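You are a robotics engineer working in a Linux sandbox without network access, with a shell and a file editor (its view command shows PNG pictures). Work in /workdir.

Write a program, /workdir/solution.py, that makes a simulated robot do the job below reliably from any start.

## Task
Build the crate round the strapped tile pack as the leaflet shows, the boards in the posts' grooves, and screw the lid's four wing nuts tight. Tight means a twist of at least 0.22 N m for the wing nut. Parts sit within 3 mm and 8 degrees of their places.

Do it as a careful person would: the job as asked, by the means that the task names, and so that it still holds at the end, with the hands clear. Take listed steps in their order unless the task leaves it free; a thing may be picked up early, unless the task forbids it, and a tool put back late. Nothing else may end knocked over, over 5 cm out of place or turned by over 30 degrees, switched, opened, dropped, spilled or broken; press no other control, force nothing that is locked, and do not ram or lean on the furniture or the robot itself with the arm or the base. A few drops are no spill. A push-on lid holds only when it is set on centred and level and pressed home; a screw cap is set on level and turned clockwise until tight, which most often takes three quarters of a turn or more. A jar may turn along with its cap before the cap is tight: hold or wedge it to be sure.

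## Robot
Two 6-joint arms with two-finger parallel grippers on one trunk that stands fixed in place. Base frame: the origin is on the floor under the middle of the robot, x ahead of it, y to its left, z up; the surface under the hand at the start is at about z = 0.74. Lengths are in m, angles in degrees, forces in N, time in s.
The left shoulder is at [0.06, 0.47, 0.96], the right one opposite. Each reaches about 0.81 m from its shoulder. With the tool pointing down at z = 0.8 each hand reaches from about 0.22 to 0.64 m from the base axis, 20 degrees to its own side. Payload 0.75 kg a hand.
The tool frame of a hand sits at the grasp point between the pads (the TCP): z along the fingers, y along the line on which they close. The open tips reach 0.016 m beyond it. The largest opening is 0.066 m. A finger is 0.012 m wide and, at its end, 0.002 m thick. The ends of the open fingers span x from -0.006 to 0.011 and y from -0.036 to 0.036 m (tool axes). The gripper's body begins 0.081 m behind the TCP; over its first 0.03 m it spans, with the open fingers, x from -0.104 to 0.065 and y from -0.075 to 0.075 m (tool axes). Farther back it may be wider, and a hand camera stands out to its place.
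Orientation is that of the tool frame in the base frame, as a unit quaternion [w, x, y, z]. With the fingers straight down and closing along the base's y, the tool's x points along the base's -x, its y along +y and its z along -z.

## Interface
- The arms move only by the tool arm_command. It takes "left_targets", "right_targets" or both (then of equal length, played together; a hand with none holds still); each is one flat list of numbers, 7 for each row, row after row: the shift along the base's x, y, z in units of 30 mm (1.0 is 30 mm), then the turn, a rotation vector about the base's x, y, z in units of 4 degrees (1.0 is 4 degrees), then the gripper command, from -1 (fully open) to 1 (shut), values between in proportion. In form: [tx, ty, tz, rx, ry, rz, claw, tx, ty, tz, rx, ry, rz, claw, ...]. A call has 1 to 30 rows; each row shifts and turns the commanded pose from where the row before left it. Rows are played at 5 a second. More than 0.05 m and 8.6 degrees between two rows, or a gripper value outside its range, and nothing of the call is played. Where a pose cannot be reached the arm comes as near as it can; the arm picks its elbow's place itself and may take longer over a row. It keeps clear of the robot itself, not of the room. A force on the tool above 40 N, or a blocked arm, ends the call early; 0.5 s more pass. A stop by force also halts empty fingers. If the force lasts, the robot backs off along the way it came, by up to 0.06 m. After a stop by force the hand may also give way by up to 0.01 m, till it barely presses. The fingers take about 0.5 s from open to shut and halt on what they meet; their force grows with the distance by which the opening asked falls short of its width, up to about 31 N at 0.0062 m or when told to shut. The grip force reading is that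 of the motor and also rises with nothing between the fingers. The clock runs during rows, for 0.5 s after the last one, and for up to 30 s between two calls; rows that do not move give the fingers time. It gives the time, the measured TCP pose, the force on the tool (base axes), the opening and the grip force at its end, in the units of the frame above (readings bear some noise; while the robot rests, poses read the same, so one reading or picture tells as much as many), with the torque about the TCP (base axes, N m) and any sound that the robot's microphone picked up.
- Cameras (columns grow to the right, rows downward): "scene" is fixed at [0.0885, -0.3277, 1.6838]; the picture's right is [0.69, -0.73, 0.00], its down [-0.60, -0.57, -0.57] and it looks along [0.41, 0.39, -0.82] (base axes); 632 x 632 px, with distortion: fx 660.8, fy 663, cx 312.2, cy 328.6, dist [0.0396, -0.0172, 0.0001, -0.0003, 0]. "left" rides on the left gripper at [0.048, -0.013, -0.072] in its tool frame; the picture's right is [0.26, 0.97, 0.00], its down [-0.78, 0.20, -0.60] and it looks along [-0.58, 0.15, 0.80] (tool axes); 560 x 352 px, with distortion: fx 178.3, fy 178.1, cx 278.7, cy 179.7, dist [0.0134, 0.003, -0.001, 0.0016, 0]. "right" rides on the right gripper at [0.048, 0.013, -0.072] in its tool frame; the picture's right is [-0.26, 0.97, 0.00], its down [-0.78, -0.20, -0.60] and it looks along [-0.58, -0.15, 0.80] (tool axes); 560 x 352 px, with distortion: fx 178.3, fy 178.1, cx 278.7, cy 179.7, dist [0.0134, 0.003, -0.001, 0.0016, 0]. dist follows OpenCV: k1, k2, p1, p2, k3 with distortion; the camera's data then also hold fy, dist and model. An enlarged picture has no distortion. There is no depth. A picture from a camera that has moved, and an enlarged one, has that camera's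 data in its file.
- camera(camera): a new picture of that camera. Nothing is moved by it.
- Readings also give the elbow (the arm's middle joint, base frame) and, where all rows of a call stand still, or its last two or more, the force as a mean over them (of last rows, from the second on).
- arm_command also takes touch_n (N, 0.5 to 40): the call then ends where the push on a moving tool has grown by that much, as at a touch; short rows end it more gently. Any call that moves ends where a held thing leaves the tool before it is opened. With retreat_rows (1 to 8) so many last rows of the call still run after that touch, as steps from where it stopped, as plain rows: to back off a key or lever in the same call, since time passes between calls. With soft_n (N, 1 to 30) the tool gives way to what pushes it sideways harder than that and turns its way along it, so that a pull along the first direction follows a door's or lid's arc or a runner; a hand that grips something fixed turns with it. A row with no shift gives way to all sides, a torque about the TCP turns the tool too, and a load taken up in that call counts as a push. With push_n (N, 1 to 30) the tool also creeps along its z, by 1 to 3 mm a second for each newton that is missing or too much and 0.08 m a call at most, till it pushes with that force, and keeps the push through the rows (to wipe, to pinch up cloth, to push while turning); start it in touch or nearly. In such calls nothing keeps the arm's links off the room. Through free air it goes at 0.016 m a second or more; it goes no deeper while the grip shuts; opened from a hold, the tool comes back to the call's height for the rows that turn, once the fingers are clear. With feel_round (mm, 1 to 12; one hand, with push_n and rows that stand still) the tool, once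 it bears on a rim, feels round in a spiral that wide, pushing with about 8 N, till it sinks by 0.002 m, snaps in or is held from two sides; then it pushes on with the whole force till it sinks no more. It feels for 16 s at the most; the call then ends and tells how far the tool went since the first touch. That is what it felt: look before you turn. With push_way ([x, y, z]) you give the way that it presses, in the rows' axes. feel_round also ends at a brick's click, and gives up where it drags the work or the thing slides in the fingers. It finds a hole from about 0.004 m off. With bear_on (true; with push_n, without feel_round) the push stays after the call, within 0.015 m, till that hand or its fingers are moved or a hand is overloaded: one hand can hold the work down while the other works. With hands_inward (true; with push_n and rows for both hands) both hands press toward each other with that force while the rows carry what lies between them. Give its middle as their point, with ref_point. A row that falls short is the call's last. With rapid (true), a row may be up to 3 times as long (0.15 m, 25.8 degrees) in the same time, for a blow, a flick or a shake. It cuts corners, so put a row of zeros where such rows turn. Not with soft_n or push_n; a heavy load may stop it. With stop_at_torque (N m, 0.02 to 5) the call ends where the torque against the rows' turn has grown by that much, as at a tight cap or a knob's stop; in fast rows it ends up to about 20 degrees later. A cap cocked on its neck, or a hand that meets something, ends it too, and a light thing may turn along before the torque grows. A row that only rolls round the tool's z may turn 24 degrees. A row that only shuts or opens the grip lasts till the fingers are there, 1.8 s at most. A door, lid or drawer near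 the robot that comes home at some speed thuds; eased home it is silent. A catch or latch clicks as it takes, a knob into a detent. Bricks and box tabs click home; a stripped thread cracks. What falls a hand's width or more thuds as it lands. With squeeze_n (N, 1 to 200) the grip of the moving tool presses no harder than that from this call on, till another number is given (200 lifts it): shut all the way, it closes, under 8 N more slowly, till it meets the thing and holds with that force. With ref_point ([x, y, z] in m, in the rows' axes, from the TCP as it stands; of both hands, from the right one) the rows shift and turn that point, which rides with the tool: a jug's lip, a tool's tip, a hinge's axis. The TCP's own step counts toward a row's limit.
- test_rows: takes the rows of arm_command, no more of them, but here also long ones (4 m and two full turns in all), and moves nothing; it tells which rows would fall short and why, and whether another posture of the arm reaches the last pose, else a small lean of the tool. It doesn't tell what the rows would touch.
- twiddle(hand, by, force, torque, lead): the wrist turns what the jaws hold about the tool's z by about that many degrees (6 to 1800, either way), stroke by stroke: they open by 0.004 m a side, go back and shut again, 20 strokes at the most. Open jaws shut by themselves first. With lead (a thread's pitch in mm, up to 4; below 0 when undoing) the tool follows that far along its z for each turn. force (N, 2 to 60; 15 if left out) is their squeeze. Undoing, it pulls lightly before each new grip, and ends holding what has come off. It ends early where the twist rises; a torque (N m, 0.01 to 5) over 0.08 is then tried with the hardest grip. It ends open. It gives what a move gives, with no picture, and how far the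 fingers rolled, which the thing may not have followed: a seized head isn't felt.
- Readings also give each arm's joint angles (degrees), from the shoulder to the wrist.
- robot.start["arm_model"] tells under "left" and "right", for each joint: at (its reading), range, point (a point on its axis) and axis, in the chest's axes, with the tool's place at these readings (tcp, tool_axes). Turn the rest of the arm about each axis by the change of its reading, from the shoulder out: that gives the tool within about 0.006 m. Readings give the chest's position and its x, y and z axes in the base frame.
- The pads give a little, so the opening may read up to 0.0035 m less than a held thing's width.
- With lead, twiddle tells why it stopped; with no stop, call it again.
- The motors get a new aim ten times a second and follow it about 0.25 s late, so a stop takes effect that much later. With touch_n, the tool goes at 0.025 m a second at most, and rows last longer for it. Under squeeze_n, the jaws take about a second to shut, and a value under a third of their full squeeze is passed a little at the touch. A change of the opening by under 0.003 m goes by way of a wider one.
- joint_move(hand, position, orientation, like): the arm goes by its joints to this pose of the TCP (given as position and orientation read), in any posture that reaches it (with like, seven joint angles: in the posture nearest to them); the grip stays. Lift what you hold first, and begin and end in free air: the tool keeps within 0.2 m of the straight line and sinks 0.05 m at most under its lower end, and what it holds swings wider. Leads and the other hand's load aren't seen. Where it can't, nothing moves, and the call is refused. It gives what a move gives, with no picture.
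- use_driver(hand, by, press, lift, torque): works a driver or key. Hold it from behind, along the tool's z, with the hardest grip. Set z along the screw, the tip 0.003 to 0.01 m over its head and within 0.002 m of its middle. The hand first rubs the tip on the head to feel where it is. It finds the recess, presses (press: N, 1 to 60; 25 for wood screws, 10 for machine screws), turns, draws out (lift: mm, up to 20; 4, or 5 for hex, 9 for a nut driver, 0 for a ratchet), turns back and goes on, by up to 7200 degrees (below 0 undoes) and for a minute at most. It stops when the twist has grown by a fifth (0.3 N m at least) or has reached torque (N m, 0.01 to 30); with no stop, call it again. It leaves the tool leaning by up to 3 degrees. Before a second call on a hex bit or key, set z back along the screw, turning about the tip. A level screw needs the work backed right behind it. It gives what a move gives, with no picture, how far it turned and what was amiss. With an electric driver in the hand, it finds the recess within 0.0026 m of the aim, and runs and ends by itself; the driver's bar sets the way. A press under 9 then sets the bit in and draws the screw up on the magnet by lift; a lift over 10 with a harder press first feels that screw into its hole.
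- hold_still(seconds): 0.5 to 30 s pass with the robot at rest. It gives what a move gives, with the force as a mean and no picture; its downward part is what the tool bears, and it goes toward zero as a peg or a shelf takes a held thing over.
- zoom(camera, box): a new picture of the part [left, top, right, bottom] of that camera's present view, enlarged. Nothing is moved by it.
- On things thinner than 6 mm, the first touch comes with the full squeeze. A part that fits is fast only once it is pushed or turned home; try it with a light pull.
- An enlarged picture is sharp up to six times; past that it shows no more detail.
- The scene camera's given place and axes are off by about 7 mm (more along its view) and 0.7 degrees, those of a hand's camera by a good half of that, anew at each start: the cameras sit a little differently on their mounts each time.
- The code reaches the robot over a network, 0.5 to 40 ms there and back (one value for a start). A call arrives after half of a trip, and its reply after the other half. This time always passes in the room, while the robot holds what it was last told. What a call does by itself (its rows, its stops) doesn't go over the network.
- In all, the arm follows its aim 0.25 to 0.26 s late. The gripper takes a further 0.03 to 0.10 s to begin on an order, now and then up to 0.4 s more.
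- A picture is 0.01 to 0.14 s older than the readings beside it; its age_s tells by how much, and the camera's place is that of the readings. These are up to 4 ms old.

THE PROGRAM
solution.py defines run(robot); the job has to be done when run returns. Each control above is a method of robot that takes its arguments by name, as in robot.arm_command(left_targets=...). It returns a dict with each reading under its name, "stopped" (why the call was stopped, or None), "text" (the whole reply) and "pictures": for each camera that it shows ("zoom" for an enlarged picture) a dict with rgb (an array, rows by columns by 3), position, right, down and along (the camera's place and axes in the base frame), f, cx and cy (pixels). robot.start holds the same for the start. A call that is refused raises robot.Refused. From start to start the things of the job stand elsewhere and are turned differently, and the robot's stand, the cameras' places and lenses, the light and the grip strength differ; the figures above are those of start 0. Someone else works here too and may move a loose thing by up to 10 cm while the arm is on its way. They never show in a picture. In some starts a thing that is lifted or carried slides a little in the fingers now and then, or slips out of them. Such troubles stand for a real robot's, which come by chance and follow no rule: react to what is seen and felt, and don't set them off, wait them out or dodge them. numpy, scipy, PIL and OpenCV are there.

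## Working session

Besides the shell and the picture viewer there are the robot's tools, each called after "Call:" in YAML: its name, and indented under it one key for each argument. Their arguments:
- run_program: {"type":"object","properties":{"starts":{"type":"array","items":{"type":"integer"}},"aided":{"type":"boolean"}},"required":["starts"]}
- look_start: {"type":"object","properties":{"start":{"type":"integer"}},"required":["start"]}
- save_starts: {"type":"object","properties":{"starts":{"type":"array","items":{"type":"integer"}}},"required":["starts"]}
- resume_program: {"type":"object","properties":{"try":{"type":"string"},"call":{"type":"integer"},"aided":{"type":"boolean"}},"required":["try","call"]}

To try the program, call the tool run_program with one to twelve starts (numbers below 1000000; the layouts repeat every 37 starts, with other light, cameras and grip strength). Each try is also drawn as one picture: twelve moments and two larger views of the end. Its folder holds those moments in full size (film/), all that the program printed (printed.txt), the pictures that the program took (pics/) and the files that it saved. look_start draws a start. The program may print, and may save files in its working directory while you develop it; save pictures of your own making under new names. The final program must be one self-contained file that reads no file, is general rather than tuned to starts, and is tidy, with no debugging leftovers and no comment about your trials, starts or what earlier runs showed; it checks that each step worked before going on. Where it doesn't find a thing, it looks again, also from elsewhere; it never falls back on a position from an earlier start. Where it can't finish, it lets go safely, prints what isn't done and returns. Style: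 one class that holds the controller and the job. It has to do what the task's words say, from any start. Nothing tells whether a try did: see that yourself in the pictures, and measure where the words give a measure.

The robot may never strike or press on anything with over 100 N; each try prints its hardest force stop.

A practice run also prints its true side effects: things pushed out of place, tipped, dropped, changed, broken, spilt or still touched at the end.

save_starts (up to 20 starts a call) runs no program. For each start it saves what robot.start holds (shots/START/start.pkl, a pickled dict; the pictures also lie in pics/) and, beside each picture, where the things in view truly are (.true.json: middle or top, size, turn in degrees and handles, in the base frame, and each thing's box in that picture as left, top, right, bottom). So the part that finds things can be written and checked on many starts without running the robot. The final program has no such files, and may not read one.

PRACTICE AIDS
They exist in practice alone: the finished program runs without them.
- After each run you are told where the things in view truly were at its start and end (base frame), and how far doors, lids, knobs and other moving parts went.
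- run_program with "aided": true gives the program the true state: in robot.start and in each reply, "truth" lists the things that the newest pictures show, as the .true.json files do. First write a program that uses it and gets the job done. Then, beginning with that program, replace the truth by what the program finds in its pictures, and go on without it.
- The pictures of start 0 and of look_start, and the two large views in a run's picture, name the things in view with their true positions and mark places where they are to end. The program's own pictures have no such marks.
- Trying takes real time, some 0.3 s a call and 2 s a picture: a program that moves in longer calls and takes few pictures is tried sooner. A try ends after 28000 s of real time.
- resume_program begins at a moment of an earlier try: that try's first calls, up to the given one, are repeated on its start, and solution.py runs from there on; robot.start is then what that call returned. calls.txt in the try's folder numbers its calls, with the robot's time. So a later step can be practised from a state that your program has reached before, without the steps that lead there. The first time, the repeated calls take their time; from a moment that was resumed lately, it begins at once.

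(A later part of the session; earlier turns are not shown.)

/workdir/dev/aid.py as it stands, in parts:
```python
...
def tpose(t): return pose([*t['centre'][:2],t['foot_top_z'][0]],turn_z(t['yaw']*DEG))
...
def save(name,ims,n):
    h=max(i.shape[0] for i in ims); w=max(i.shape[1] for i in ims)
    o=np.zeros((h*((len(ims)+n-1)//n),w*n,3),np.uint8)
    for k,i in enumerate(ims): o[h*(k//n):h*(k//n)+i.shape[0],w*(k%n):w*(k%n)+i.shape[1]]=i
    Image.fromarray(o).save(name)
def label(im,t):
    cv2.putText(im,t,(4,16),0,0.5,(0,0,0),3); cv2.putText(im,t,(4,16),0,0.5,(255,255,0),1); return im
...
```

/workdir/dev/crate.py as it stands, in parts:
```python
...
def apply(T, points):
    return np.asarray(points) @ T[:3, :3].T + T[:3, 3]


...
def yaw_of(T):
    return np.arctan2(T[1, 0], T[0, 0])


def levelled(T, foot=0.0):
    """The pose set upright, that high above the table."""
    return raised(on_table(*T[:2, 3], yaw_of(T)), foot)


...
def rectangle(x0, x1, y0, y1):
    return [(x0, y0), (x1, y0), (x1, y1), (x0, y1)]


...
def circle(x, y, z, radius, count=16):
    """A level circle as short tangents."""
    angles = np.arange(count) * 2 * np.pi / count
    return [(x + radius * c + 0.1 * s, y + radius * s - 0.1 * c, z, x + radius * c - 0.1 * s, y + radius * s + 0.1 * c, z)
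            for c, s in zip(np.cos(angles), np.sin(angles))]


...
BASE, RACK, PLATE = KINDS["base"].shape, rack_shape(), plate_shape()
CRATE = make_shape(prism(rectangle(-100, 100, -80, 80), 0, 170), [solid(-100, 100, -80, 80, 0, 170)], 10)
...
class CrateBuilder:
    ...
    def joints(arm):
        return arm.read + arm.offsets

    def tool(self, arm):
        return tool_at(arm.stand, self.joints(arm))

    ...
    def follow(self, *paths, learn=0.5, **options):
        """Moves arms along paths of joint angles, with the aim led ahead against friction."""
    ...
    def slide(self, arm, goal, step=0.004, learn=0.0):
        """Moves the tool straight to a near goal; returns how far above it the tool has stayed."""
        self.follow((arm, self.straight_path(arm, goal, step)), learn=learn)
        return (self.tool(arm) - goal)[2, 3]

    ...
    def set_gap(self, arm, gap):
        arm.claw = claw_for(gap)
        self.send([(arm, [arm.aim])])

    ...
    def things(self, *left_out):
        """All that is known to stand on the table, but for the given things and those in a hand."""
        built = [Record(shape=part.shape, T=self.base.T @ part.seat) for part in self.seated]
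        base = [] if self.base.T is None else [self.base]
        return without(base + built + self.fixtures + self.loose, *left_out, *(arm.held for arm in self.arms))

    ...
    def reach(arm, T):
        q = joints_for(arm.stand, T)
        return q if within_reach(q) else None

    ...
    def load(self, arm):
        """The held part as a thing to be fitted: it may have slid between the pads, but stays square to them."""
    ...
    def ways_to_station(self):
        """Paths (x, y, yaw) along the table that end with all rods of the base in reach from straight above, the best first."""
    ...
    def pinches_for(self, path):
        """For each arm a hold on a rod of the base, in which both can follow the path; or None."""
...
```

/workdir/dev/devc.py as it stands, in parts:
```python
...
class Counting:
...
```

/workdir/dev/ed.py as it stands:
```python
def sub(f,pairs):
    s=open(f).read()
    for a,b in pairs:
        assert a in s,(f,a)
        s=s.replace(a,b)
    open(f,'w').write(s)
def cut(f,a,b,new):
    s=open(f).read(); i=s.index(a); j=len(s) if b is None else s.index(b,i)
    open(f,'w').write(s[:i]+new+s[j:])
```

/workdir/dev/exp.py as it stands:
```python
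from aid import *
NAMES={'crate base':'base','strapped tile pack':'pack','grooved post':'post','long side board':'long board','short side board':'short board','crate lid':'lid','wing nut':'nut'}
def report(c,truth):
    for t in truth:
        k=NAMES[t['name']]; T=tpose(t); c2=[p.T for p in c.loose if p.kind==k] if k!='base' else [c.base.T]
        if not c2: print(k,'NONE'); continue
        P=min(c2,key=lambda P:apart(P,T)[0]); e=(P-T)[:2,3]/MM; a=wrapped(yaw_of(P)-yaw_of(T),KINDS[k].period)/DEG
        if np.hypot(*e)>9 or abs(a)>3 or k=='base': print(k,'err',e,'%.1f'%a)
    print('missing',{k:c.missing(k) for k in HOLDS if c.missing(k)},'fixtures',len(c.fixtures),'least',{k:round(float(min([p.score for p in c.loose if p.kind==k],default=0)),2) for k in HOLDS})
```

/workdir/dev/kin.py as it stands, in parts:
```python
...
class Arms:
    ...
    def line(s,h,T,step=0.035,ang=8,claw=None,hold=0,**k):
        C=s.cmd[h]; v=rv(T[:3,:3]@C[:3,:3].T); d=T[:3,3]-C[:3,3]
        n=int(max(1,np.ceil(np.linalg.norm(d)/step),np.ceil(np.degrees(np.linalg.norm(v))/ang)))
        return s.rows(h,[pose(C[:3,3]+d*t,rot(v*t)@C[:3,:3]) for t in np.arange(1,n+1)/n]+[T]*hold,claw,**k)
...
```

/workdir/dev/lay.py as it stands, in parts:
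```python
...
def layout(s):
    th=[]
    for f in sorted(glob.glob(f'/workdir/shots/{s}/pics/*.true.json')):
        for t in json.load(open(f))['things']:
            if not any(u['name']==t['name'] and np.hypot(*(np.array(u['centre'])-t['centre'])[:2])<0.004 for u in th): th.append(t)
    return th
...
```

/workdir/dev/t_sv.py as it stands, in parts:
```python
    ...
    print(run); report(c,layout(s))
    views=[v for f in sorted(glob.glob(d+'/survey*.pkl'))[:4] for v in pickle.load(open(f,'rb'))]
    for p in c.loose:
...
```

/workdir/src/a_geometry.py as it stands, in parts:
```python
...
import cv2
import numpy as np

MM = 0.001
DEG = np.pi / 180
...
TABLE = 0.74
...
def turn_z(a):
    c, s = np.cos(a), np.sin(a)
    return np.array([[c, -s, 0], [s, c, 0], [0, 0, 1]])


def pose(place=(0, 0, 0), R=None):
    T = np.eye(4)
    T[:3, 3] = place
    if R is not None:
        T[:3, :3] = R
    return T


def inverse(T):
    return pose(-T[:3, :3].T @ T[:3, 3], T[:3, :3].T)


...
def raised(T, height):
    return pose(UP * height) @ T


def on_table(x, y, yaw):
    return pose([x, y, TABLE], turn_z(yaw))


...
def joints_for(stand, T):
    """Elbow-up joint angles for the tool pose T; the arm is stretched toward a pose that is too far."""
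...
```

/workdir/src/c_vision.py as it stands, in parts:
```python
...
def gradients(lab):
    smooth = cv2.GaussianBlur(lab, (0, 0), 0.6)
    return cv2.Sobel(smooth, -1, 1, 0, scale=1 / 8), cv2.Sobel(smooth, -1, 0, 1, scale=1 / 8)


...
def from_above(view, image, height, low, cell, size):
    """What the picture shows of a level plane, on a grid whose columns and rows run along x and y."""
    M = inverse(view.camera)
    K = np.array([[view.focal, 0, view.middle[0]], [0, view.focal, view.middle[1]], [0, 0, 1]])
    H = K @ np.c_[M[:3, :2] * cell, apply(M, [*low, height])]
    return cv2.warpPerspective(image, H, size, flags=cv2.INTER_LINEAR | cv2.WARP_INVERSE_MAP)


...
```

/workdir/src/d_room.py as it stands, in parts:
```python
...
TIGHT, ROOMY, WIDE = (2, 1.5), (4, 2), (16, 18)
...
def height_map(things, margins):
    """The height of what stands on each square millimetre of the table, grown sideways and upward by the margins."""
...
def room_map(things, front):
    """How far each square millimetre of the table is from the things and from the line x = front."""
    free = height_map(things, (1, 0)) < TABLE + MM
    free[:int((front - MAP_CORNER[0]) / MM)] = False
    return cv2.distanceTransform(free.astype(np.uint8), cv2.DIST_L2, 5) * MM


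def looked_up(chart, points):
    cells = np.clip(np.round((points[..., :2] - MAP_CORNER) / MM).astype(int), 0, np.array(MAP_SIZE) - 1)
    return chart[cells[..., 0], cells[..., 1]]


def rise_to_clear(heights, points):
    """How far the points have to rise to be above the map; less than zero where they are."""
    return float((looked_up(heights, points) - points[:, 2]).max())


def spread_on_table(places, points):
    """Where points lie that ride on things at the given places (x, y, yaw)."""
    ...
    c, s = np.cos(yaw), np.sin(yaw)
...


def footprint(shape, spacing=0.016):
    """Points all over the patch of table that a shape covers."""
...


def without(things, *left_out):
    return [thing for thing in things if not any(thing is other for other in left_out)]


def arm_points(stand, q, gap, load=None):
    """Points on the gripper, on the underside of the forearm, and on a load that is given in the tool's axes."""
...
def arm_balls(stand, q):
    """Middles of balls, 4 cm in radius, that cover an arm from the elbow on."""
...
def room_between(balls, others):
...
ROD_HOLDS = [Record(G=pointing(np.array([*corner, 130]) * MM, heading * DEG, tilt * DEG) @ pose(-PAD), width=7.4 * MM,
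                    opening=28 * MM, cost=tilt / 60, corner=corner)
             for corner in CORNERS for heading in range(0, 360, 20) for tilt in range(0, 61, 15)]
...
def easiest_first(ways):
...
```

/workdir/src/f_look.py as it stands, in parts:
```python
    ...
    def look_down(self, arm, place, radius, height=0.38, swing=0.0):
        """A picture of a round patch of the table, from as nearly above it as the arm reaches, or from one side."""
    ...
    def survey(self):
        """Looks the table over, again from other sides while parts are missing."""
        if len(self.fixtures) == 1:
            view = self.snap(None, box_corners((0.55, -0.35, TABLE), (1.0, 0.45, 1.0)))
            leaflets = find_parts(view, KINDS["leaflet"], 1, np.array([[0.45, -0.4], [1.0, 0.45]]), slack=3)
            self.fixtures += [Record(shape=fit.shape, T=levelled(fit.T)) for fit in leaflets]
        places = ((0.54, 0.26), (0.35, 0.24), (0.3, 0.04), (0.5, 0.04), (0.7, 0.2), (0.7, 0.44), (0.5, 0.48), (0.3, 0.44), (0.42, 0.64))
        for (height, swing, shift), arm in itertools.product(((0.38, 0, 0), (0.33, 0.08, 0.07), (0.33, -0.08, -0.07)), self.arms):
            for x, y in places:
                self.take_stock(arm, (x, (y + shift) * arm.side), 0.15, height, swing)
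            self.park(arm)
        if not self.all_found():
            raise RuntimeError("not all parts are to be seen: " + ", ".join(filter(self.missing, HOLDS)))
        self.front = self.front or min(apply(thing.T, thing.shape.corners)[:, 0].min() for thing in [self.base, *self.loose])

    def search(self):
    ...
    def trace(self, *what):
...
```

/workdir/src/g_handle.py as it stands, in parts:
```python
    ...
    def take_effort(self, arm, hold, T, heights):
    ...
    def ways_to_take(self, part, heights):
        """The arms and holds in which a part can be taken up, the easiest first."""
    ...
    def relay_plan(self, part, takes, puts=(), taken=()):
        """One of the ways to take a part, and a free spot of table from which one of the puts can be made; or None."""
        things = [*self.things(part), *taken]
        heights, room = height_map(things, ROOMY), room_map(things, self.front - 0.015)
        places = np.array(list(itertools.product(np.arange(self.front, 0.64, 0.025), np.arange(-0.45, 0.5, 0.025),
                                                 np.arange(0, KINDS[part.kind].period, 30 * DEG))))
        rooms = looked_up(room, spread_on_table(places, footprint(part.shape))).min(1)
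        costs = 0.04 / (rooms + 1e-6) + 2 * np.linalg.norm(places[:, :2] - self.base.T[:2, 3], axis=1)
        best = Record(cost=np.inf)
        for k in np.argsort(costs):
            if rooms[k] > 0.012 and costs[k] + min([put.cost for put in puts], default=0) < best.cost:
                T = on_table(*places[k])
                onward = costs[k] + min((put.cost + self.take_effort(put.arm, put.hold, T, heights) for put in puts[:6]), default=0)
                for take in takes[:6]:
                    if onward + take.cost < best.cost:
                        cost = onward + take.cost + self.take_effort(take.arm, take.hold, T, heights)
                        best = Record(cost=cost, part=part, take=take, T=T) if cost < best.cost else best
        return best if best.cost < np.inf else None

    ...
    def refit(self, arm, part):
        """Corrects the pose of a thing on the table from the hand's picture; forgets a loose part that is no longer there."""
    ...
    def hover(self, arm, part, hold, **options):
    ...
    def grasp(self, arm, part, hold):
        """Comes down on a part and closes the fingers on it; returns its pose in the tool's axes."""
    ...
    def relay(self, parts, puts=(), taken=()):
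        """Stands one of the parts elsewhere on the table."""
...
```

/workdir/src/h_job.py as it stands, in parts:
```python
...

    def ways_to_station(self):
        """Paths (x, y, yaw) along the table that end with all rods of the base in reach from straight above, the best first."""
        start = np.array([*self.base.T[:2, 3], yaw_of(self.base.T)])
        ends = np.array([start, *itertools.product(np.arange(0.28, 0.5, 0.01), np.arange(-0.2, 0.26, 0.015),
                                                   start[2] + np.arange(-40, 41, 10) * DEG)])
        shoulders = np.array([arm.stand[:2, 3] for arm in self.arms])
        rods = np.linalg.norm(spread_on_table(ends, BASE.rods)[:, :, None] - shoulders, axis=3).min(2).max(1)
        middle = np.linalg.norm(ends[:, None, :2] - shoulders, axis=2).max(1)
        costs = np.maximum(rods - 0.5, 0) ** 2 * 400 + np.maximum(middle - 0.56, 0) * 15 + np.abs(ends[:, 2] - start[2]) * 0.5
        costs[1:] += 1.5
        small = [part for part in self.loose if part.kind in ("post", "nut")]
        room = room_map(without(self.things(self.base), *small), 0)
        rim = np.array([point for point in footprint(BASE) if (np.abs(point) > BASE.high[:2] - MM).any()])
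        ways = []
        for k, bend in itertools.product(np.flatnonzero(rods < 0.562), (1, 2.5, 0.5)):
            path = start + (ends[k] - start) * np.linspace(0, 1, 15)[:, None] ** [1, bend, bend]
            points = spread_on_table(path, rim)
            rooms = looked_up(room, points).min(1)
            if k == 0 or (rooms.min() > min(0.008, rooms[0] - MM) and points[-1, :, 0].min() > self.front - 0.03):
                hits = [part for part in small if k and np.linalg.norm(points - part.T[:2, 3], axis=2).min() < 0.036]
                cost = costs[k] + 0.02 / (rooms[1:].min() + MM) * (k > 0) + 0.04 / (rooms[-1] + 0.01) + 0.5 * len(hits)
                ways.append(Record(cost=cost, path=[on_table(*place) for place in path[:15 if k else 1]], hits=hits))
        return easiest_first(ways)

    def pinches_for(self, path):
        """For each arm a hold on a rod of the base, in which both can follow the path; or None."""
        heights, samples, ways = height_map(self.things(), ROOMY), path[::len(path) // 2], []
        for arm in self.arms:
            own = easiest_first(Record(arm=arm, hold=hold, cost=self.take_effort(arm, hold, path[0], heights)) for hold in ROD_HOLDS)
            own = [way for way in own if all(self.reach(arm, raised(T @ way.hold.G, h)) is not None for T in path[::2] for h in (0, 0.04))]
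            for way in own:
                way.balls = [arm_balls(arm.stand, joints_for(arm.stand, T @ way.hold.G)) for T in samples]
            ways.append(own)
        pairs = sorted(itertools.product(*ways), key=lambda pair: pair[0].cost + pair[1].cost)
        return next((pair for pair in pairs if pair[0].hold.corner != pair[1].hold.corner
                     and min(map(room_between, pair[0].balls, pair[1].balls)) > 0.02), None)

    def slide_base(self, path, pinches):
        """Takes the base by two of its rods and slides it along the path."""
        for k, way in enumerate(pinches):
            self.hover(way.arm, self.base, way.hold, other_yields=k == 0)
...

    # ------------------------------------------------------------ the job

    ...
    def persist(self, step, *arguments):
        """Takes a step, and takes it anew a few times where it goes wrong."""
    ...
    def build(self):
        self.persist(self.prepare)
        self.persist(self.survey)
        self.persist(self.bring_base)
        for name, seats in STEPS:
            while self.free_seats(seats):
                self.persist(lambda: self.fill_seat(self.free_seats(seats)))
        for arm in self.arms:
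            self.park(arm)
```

```bash
cd /workdir
cat > dev/t_st.py <<'E'
import sys,glob; from devc import *
from lay import layout
import lay
class Fake:
    Refused=ValueError
    def __init__(s): s.start=pickle.load(open('/workdir/shots/0/start.pkl','rb'))
def make(s):
    c=Dev(Counting(Fake()))
    for t in layout(s):
        k=NAMES.get(t['name'])
        if k=='base': c.base.T=levelled(tpose(t))
        elif k:
            c.loose.append(Record(kind=k,shape=KINDS[k].shape,T=levelled(tpose(t),KINDS[k].foot)))
            if KINDS[k].foot: c.fixtures.append(Record(shape=RACK,T=levelled(tpose(t))))
    c.front=min(apply(t.T,t.shape.corners)[:,0].min() for t in [c.base,*c.loose])
    return c
def mapim(c,paths=(),S=380):
    im=np.full((300,500,3),255,np.uint8); P=lambda p:(int(280-p[1]*S),int(330-p[0]*S))
    for h in SHOULDER: cv2.circle(im,P(SHOULDER[h]),int(0.562*S),(180,180,255),1)
    def box(t,col,w=1): cv2.polylines(im,[np.array([P(p) for p in apply(t.T,t.shape.corners)[[0,2,6,4]]])],True,col,w)
    for t in c.things(): box(t,(0,0,0))
    for T in paths: box(Record(shape=BASE,T=T),(255,150,0))
    if len(paths): box(Record(shape=BASE,T=paths[-1]),(255,0,0),2)
    cv2.line(im,P((c.front,1)),P((c.front,-1)),(0,200,0)); cv2.rectangle(im,(0,0),(499,299),(0,0,0))
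    return im
if __name__=='__main__':
    ims=[]
    for s in map(int,sys.argv[1:]):
        c=make(s); t=time.time(); ways=c.ways_to_station(); t1=time.time()-t
        for k,way in enumerate(ways[:40]):
            pins=len(way.path)>1 and c.pinches_for(way.path)
            if pins is not None: break
        if not ways: print(s,'NONE'); ims.append(mapim(c)); continue
        print(s,len(ways),k,'%.1fs %.1fs'%(t1,time.time()-t-t1),*[f1([*T[:2,3]/MM,yaw_of(T)/DEG]) for T in (way.path[0],way.path[-1])],'cost %.1f'%way.cost,len(way.hits),pins and ['%.1f'%p.cost for p in pins])
        ims.append(label(mapim(c,way.path[::3]+way.path[-1:]),str(s)))
    save('a.png',ims,4)
E
cd dev; python3 t_st.py 0 2 3 4 5 6 9 11 14 20 21 22 25 26 30 31 32 34 35 36
```

```text
0 41 0 0.6s 0.2s [495.  88. -89.] [ 350.  145. -119.] cost 6.9 1 ['0.0', '0.5']
2 102 0 0.5s 0.1s [513.  61. 171.] [ 320.   85. -179.] cost 6.3 2 ['0.0', '0.9']
3 78 0 0.6s 0.1s [564.  71. -57.] [360.  -5. -87.] cost 4.7 2 ['0.3', '0.8']
4 88 0 0.6s 0.1s [601.  61. -89.] [360. 130. -89.] cost 6.8 2 ['0.3', '0.9']
5 528 0 0.6s 0.1s [542. -78.  87.] [370.  10.  87.] cost 4.1 2 ['0.5', '0.0']
6 714 0 0.6s 0.2s [425.  -1. -11.] [340.  -5.  -1.] cost 3.6 0 ['0.0', '0.3']
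9 139 0 0.5s 0.2s [471.  20. 170.] [320.  10. 180.] cost 4.1 1 ['0.0', '0.5']
11 561 0 0.6s 0.2s [402.  54. -39.] [370. 145. -49.] cost 4.8 0 ['0.0', '0.3']
14 889 0 0.7s 0.1s [556. 111.  94.] [310. 115.  94.] cost 4.5 0 ['0.0', '0.9']
20 73 0 0.5s 0.2s [483. -60.   6.] [330. -20.   6.] cost 4.5 1 ['0.3', '0.5']
21 NONE
22 64 0 0.5s 0.2s [ 472.   10. -110.] [380.  10. -90.] cost 4.2 0 ['0.0', '0.3']
25 NONE
26 62 0 0.5s 0.1s [507. -40.  26.] [330. -20.   6.] cost 5.6 2 ['0.6', '0.0']
30 1053 0 0.7s 0.1s [573. -12. -80.] [340. -20. -90.] cost 3.5 1 ['0.5', '0.5']
31 408 0 0.6s 0.2s [508.   2.  80.] [320.  25.  80.] cost 3.9 2 ['0.3', '0.5']
32 1334 0 0.8s 0.1s [546. -18.  92.] [350.  10.  92.] cost 4.5 2 ['0.5', '0.3']
34 67 0 0.5s 0.1s [527.  61.  -2.] [340. 100.  -2.] cost 6.3 2 ['0.6', '0.5']
35 1759 0 0.9s 0.2s [415.  85. -87.] [320.  25. -77.] cost 4.3 1 ['0.0', '0.3']
36 NONE
```

View /workdir/dev/a.png

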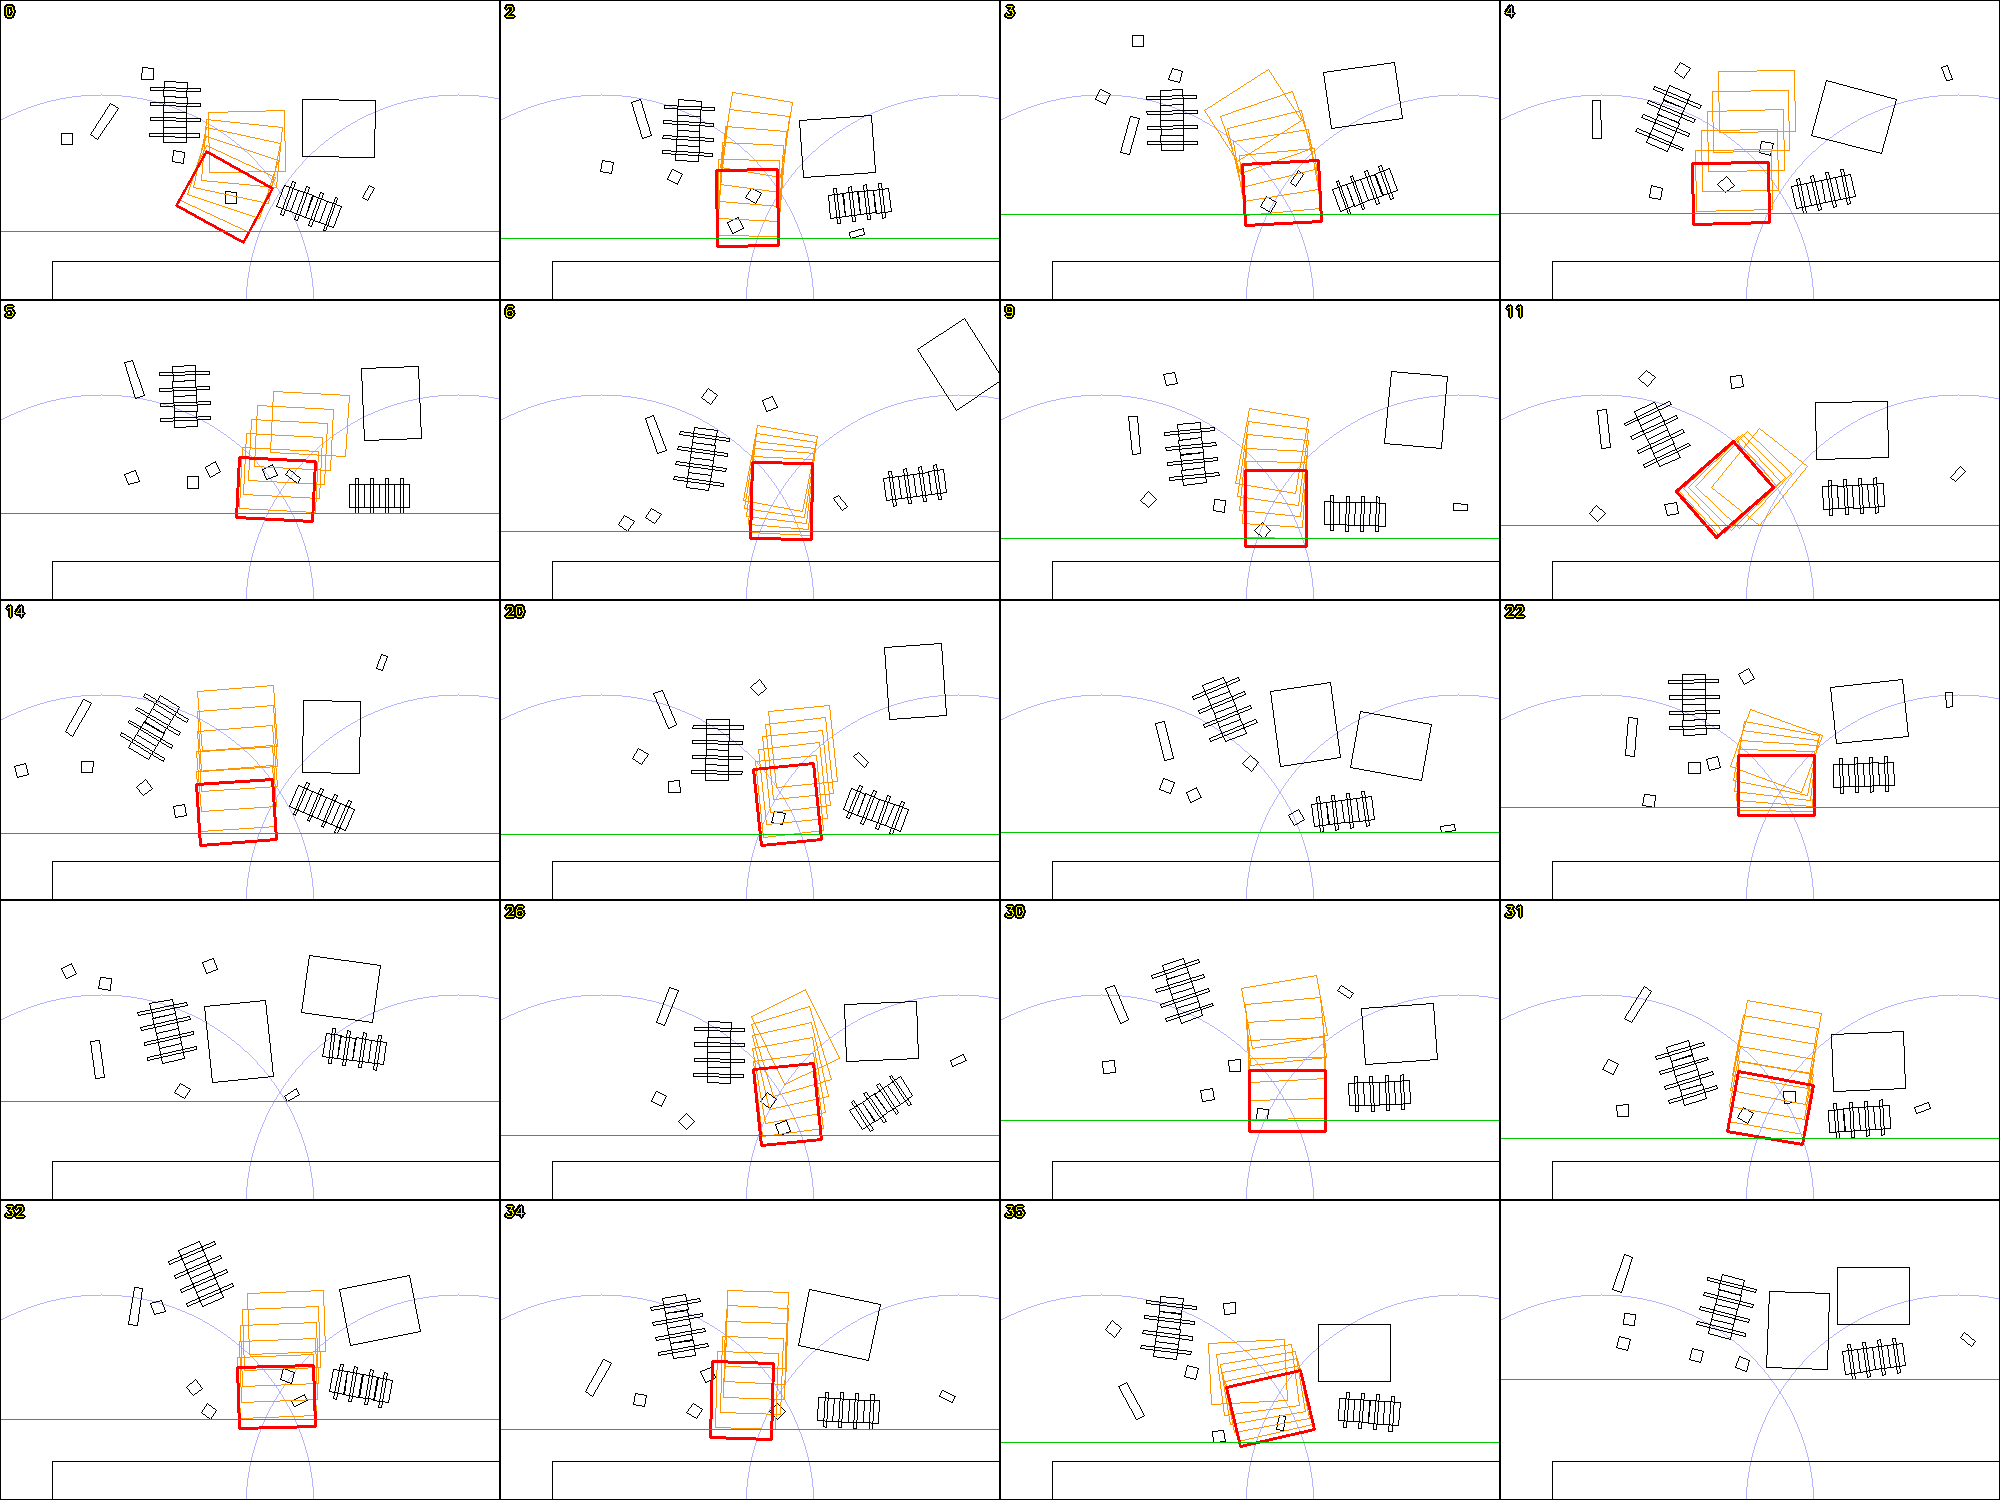

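```bash
cd /workdir
cat > /tmp/t.py <<'E'
import sys,glob; sys.path.insert(0,'/workdir/dev')
from devc import *
ims=[]
for s in (0,2,5,14,26,32):
    d='/workdir/runs/031_start%d'%s
    f=sorted(glob.glob(d+'/survey*.pkl'),key=lambda f:int(f.split('survey')[1][:-4]))
    for ff in f[:2]:
        v=pickle.load(open(ff,'rb'))[0]
        im=from_above(v,v.rgb,TABLE,np.array([0.1,-0.25]),0.001,(330,500))
        for x in range(0,330,50): cv2.putText(im,str(100+x),(x,490),0,0.4,(255,255,0)); im[470:480,x]=255
        ims.append(label(im,str(s)))
save('/workdir/dev/a.png',ims,6)
E
python3 /tmp/t.py
```

```text
(no output)
```

View /workdir/dev/a.png

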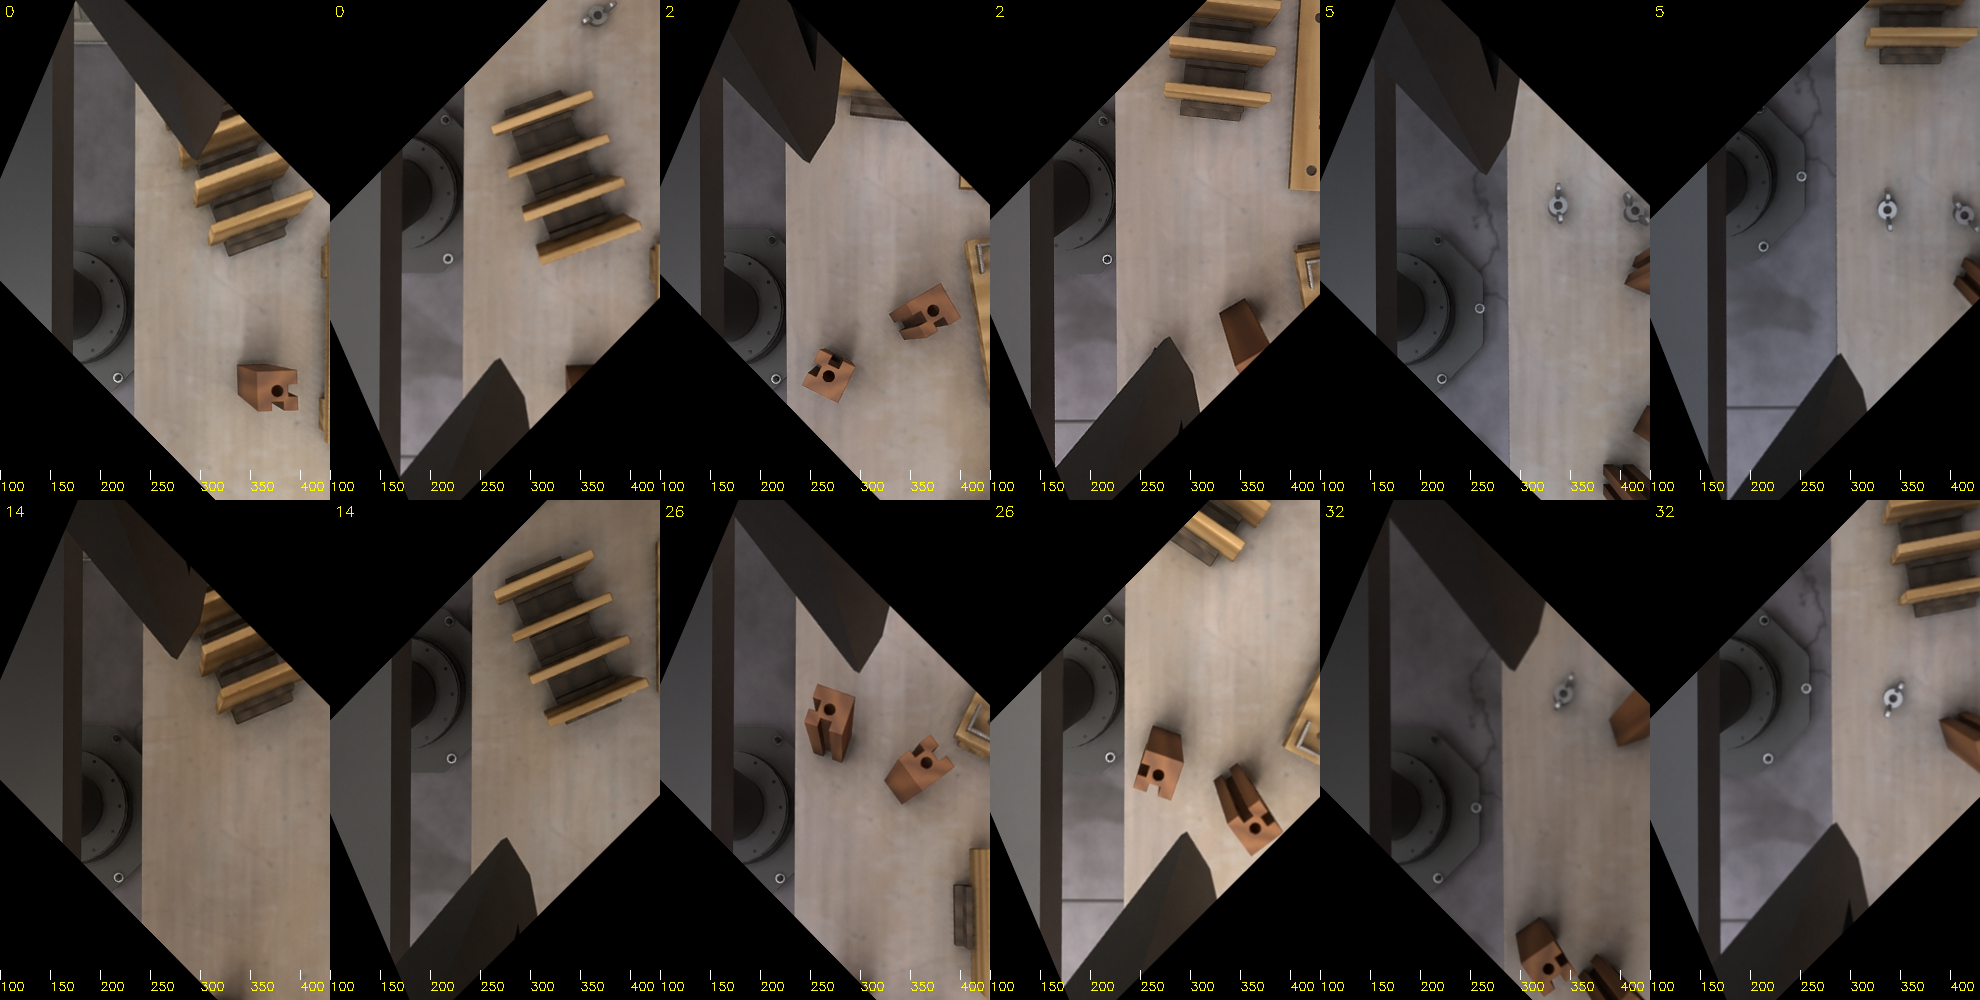

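```bash
cd /workdir
python3 - <<'E'
import sys; sys.path.insert(0,'dev')
from ed import *
sub('src/a_geometry.py',[("import numpy as np\n","import numpy as np\nfrom scipy.sparse import coo_matrix, csgraph\n")])
sub('src/f_look.py',[
('''        self.front = self.front or min(apply(thing.T, thing.shape.corners)[:, 0].min() for thing in [self.base, *self.loose])
''','''
    def find_front(self):
        """Finds the table's front edge: the first long straight edge between the parts and the robot."""
        view = self.look_down(self.arms[0], (0.3, 0.0), 0.17)
        self.front = min(apply(thing.T, thing.shape.corners)[:, 0].min() for thing in [self.base, *self.loose])
        strip = from_above(view, view.lab, TABLE, np.array([0.15, -0.1]), 2 * MM, (int((self.front - 0.15) / (2 * MM)), 100))
        edges = np.flatnonzero(np.median(np.linalg.norm(gradients(strip)[0], axis=2), axis=0) > 1.5)
        if len(edges):
            self.front = 0.15 + 2 * MM * edges[-1]
        self.trace("front", self.front)
'''),
])
sub('src/g_handle.py',[("room_map(things, self.front - 0.015)","room_map(things, self.front)")])
sub('src/d_room.py',[('''def without(''','''def cheapest_paths(tolls, start):
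    """Costs from the start to all cells of a grid with a toll for each cell, and the cell before each on the way."""
    cells, links = np.arange(tolls.size).reshape(tolls.shape), []
    for step in list(itertools.product((-1, 0, 1), repeat=tolls.ndim))[:3 ** tolls.ndim // 2]:
        a, b = (cells[tuple(slice(max(way * d, 0), n + min(way * d, 0)) for d, n in zip(step, tolls.shape))].ravel() for way in (1, -1))
        costs = (tolls.flat[a] + tolls.flat[b]) / 2 * np.linalg.norm(step)
        links.append(np.array([costs, a, b])[:, costs < np.inf])
    costs, a, b = np.hstack(links)
    graph = coo_matrix((costs, (a.astype(int), b.astype(int))), (tolls.size,) * 2)
    return csgraph.dijkstra(graph, directed=False, indices=start, return_predecessors=True)


def without(''')])
cut('src/h_job.py','    def ways_to_station(','    # ------------------------------------------------------------ the job','''    def ways_to_station(self):
        """Paths along the table that end with all rods of the base in reach from straight above, the best first."""
        start = np.array([*self.base.T[:2, 3], yaw_of(self.base.T)])
        steps = np.stack(np.meshgrid(np.arange(-36, 7), np.arange(-26, 27), np.arange(-20, 21), indexing="ij"), axis=-1)
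        places, first = (start + steps * [0.01, 0.01, 5 * DEG]).reshape(-1, 3), np.flatnonzero(~steps.any(-1))[0]
        small = [part for part in self.loose if part.kind in ("post", "nut")]
        room = room_map(without(self.things(self.base), *small), 0)
        rim = np.array([point for point in footprint(BASE) if (np.abs(point) > BASE.high[:2] - MM).any()])
        rooms = np.concatenate([looked_up(room, spread_on_table(some, rim)).min(1) for some in np.array_split(places, 20)])
        overhang = self.front - spread_on_table(places, BASE.corners)[..., 0].min(1)
        allowed = (rooms > min(0.006, rooms[first] - MM)) & (overhang < max(0.022, overhang[first] + MM))
        tolls = np.where(allowed, 0.03 + 1e-5 / (rooms + MM) ** 2, np.inf)
        costs, before = cheapest_paths(tolls.reshape(steps.shape[:3]), first)
        shoulders = np.array([arm.stand[:2, 3] for arm in self.arms])
        rods = np.linalg.norm(spread_on_table(places, BASE.rods)[:, :, None] - shoulders, axis=3).min(2).max(1)
        middle = np.linalg.norm(places[:, None, :2] - shoulders, axis=2).max(1)
        costs += np.maximum(rods - 0.5, 0) ** 2 * 500 + np.maximum(middle - 0.56, 0) * 15 + 0.04 / (rooms + 0.01)
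        costs += np.maximum(overhang, 0) * 20 + np.where(rods < 0.564, 0, np.inf)
        costs[first] -= 1.5
        ways = []
        for last in np.argsort(costs)[:300]:
            cells = [last]
            while before[cells[0]] >= 0:
                cells.insert(0, before[cells[0]])
            swept = spread_on_table(places[cells[1:]], rim)
            hits = [part for part in small if np.linalg.norm(swept - part.T[:2, 3], axis=2).min(initial=1) < 0.036]
            ways.append(Record(cost=costs[last] + 0.5 * len(hits), path=[on_table(*place) for place in places[cells]], hits=hits))
        return easiest_first(ways)

    def pinches_for(self, path):
        """For each arm a hold on a rod of the base, and the joint angles with which it follows the path; or None.

        Where the tools cannot turn as far as the base does, the rods turn between the fingers.
        """
        heights, own_heights = height_map(self.things(), ROOMY), height_map([self.base], ROOMY)
        holds = [way for arm in self.arms for way in easiest_first(
            Record(arm=arm, hold=hold, cost=self.take_effort(arm, hold, path[0], heights)) for hold in ROD_HOLDS)]
        for lag in (0, 0.5, 1):
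            ways = {arm.hand: [] for arm in self.arms}
            for way in holds:
                rod, stand = pose([*way.hold.corner, 0]), way.arm.stand
                poses = [T @ rod @ pose(R=turn_z(lag * yaw_of(inverse(T) @ path[0]))) @ inverse(rod) @ way.hold.G for T in path]
                way.joints = [joints_for(stand, T) for T in poses]
                if (all(map(within_reach, way.joints)) and self.reach(way.arm, raised(poses[-1], 0.04)) is not None
                        and all(rise_to_clear(own_heights, apply(path[0] @ inverse(T), arm_points(stand, q, way.hold.opening))) < 0
                                for T, q in zip(path[::-3], way.joints[::-3]))):
                    way.balls = [arm_balls(stand, q) for q in way.joints[:1] + way.joints[::-3]]
                    ways[way.arm.hand].append(way)
            for left, right in sorted(itertools.product(*ways.values()), key=lambda pair: pair[0].cost + pair[1].cost):
                if left.hold.corner != right.hold.corner and all(room_between(a, b) > 0.02 for a, b in zip(left.balls, right.balls)):
                    return left, right
        return None

    def slide_base(self, path, pinches):
        """Takes the base by two of its rods and slides it along the path."""
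        for k, way in enumerate(pinches):
            self.hover(way.arm, self.base, way.hold, other_yields=k == 0)
        for way in pinches:
            self.grasp(way.arm, self.base, way.hold)
        self.follow(*((way.arm, way.joints[1:]) for way in pinches), learn=0)
        self.base.T = path[-1]
        for way in pinches:
            self.set_gap(way.arm, way.hold.opening)
        for way in pinches:
            self.slide(way.arm, raised(self.tool(way.arm), 0.04), 0.008)
        self.refit(pinches[0].arm, self.base)

    def bring_base(self):
        """Slides the base to where the hands can work on all of it, and stands small parts out of its way first."""
        for way in self.ways_to_station()[::10]:
            pinches = len(way.path) > 1 and self.pinches_for(way.path)
            if pinches is not None:
                break
        else:
            raise RuntimeError("there is no way to bring the base into reach")
        self.trace("station", way, pinches)
        crate = Record(shape=CRATE, T=way.path[-1])
        taken = [crate, *(Record(shape=BASE, T=T) for T in way.path)]
        heights = height_map([*self.things(self.base), crate], ROOMY)
        nuts = [part for part in without(self.loose, *way.hits) if part.kind == "nut" and not self.ways_to_take(part, heights)]
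        parts = way.hits + nuts
        while parts:
            parts = without(parts, self.relay(parts, taken=taken))
        if pinches:
            self.slide_base(way.path, pinches)

''')
sub('src/h_job.py',[("        self.persist(self.bring_base)\n","        self.persist(self.find_front)\n        self.persist(self.bring_base)\n")])
sub('src/d_room.py',[("cost=tilt / 60, corner=corner)","cost=tilt / 60, corner=(corner[0] * MM, corner[1] * MM))")])
sub('dev/t_st.py',[("ways[:40]","ways[::10]"),("[c.base,*c.loose])\n","[c.base,*c.loose])-0.025\n    if s==36: c.front=0.33\n"),("way.path[::3]","way.path[::4]")])
E
sh src/build.sh; cd dev; python3 t_st.py 0 1 7 8 12 13 15 16 17 18 19 21 23 24 25 27 28 29 33 36
```

```text
0 300 0 0.3s 0.3s [495.  88. -89.] [335. 148.   1.] cost 4.1 1 ['0.3', '1.4']
1 300 0 0.2s 0.0s [ 324.  136. -166.] [ 324.  136. -166.] cost 1.2 0 False
7 300 0 0.3s 0.3s [474.  24. -86.] [344.  24. -96.] cost 2.9 1 ['0.0', '0.3']
8 300 0 0.2s 0.4s [400.  48. 176.] [ 310.   38. -104.] cost 2.3 0 ['0.3', '0.0']
12 300 0 0.2s 0.4s [370. 119. 148.] [300.  29.  88.] cost 2.1 0 ['0.0', '0.5']
13 300 0 0.2s 0.4s [329.  63.  -2.] [319.  43.  68.] cost 2.0 0 ['0.0', '0.0']
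15 300 0 0.2s 0.0s [ 346.   -8. -179.] [ 346.   -8. -179.] cost 1.5 0 False
16 300 0 0.2s 0.3s [416. 108.  -3.] [346. 108.  37.] cost 3.3 1 ['0.0', '0.4']
17 300 0 0.2s 0.3s [438. -45. -77.] [348. -15. -82.] cost 1.6 0 ['0.3', '0.0']
18 300 0 0.2s 0.4s [370.  -1. 141.] [320.   9.  91.] cost 1.2 0 ['0.0', '0.0']
19 300 0 0.3s 0.3s [448.  10. -68.] [328.  10. -93.] cost 1.7 1 ['0.3', '0.0']
21 300 0 0.3s 0.2s [ 541.  -67. -172.] [301.  43.  88.] cost 4.3 2 ['0.8', '0.7']
23 300 0 0.2s 0.4s [357.  90. 152.] [297. 120.  92.] cost 2.8 0 ['0.0', '0.3']
24 300 0 0.2s 0.3s [ 441.   89. -162.] [341.  19. -97.] cost 2.1 0 ['0.0', '0.3']
25 48 0 0.2s 0.2s [ 496.  108. -174.] [376.   8. -89.] cost 4.5 1 ['0.3', '0.5']
27 300 0 0.2s 0.0s [308.  -6. 172.] [308.  -6. 172.] cost 1.0 0 False
28 300 0 0.3s 0.3s [501. -26.  18.] [321.   4.  88.] cost 2.0 1 ['0.6', '0.0']
29 300 0 0.2s 0.0s [ 328. -117.   73.] [ 328. -117.   73.] cost 1.4 0 False
33 300 0 0.3s 0.3s [467.  81. -68.] [307.  31. -98.] cost 2.7 2 ['0.0', '0.5']
36 146 0 0.3s 0.2s [526. -48. 178.] [396.  -8.  93.] cost 4.7 1 ['0.5', '0.6']
```

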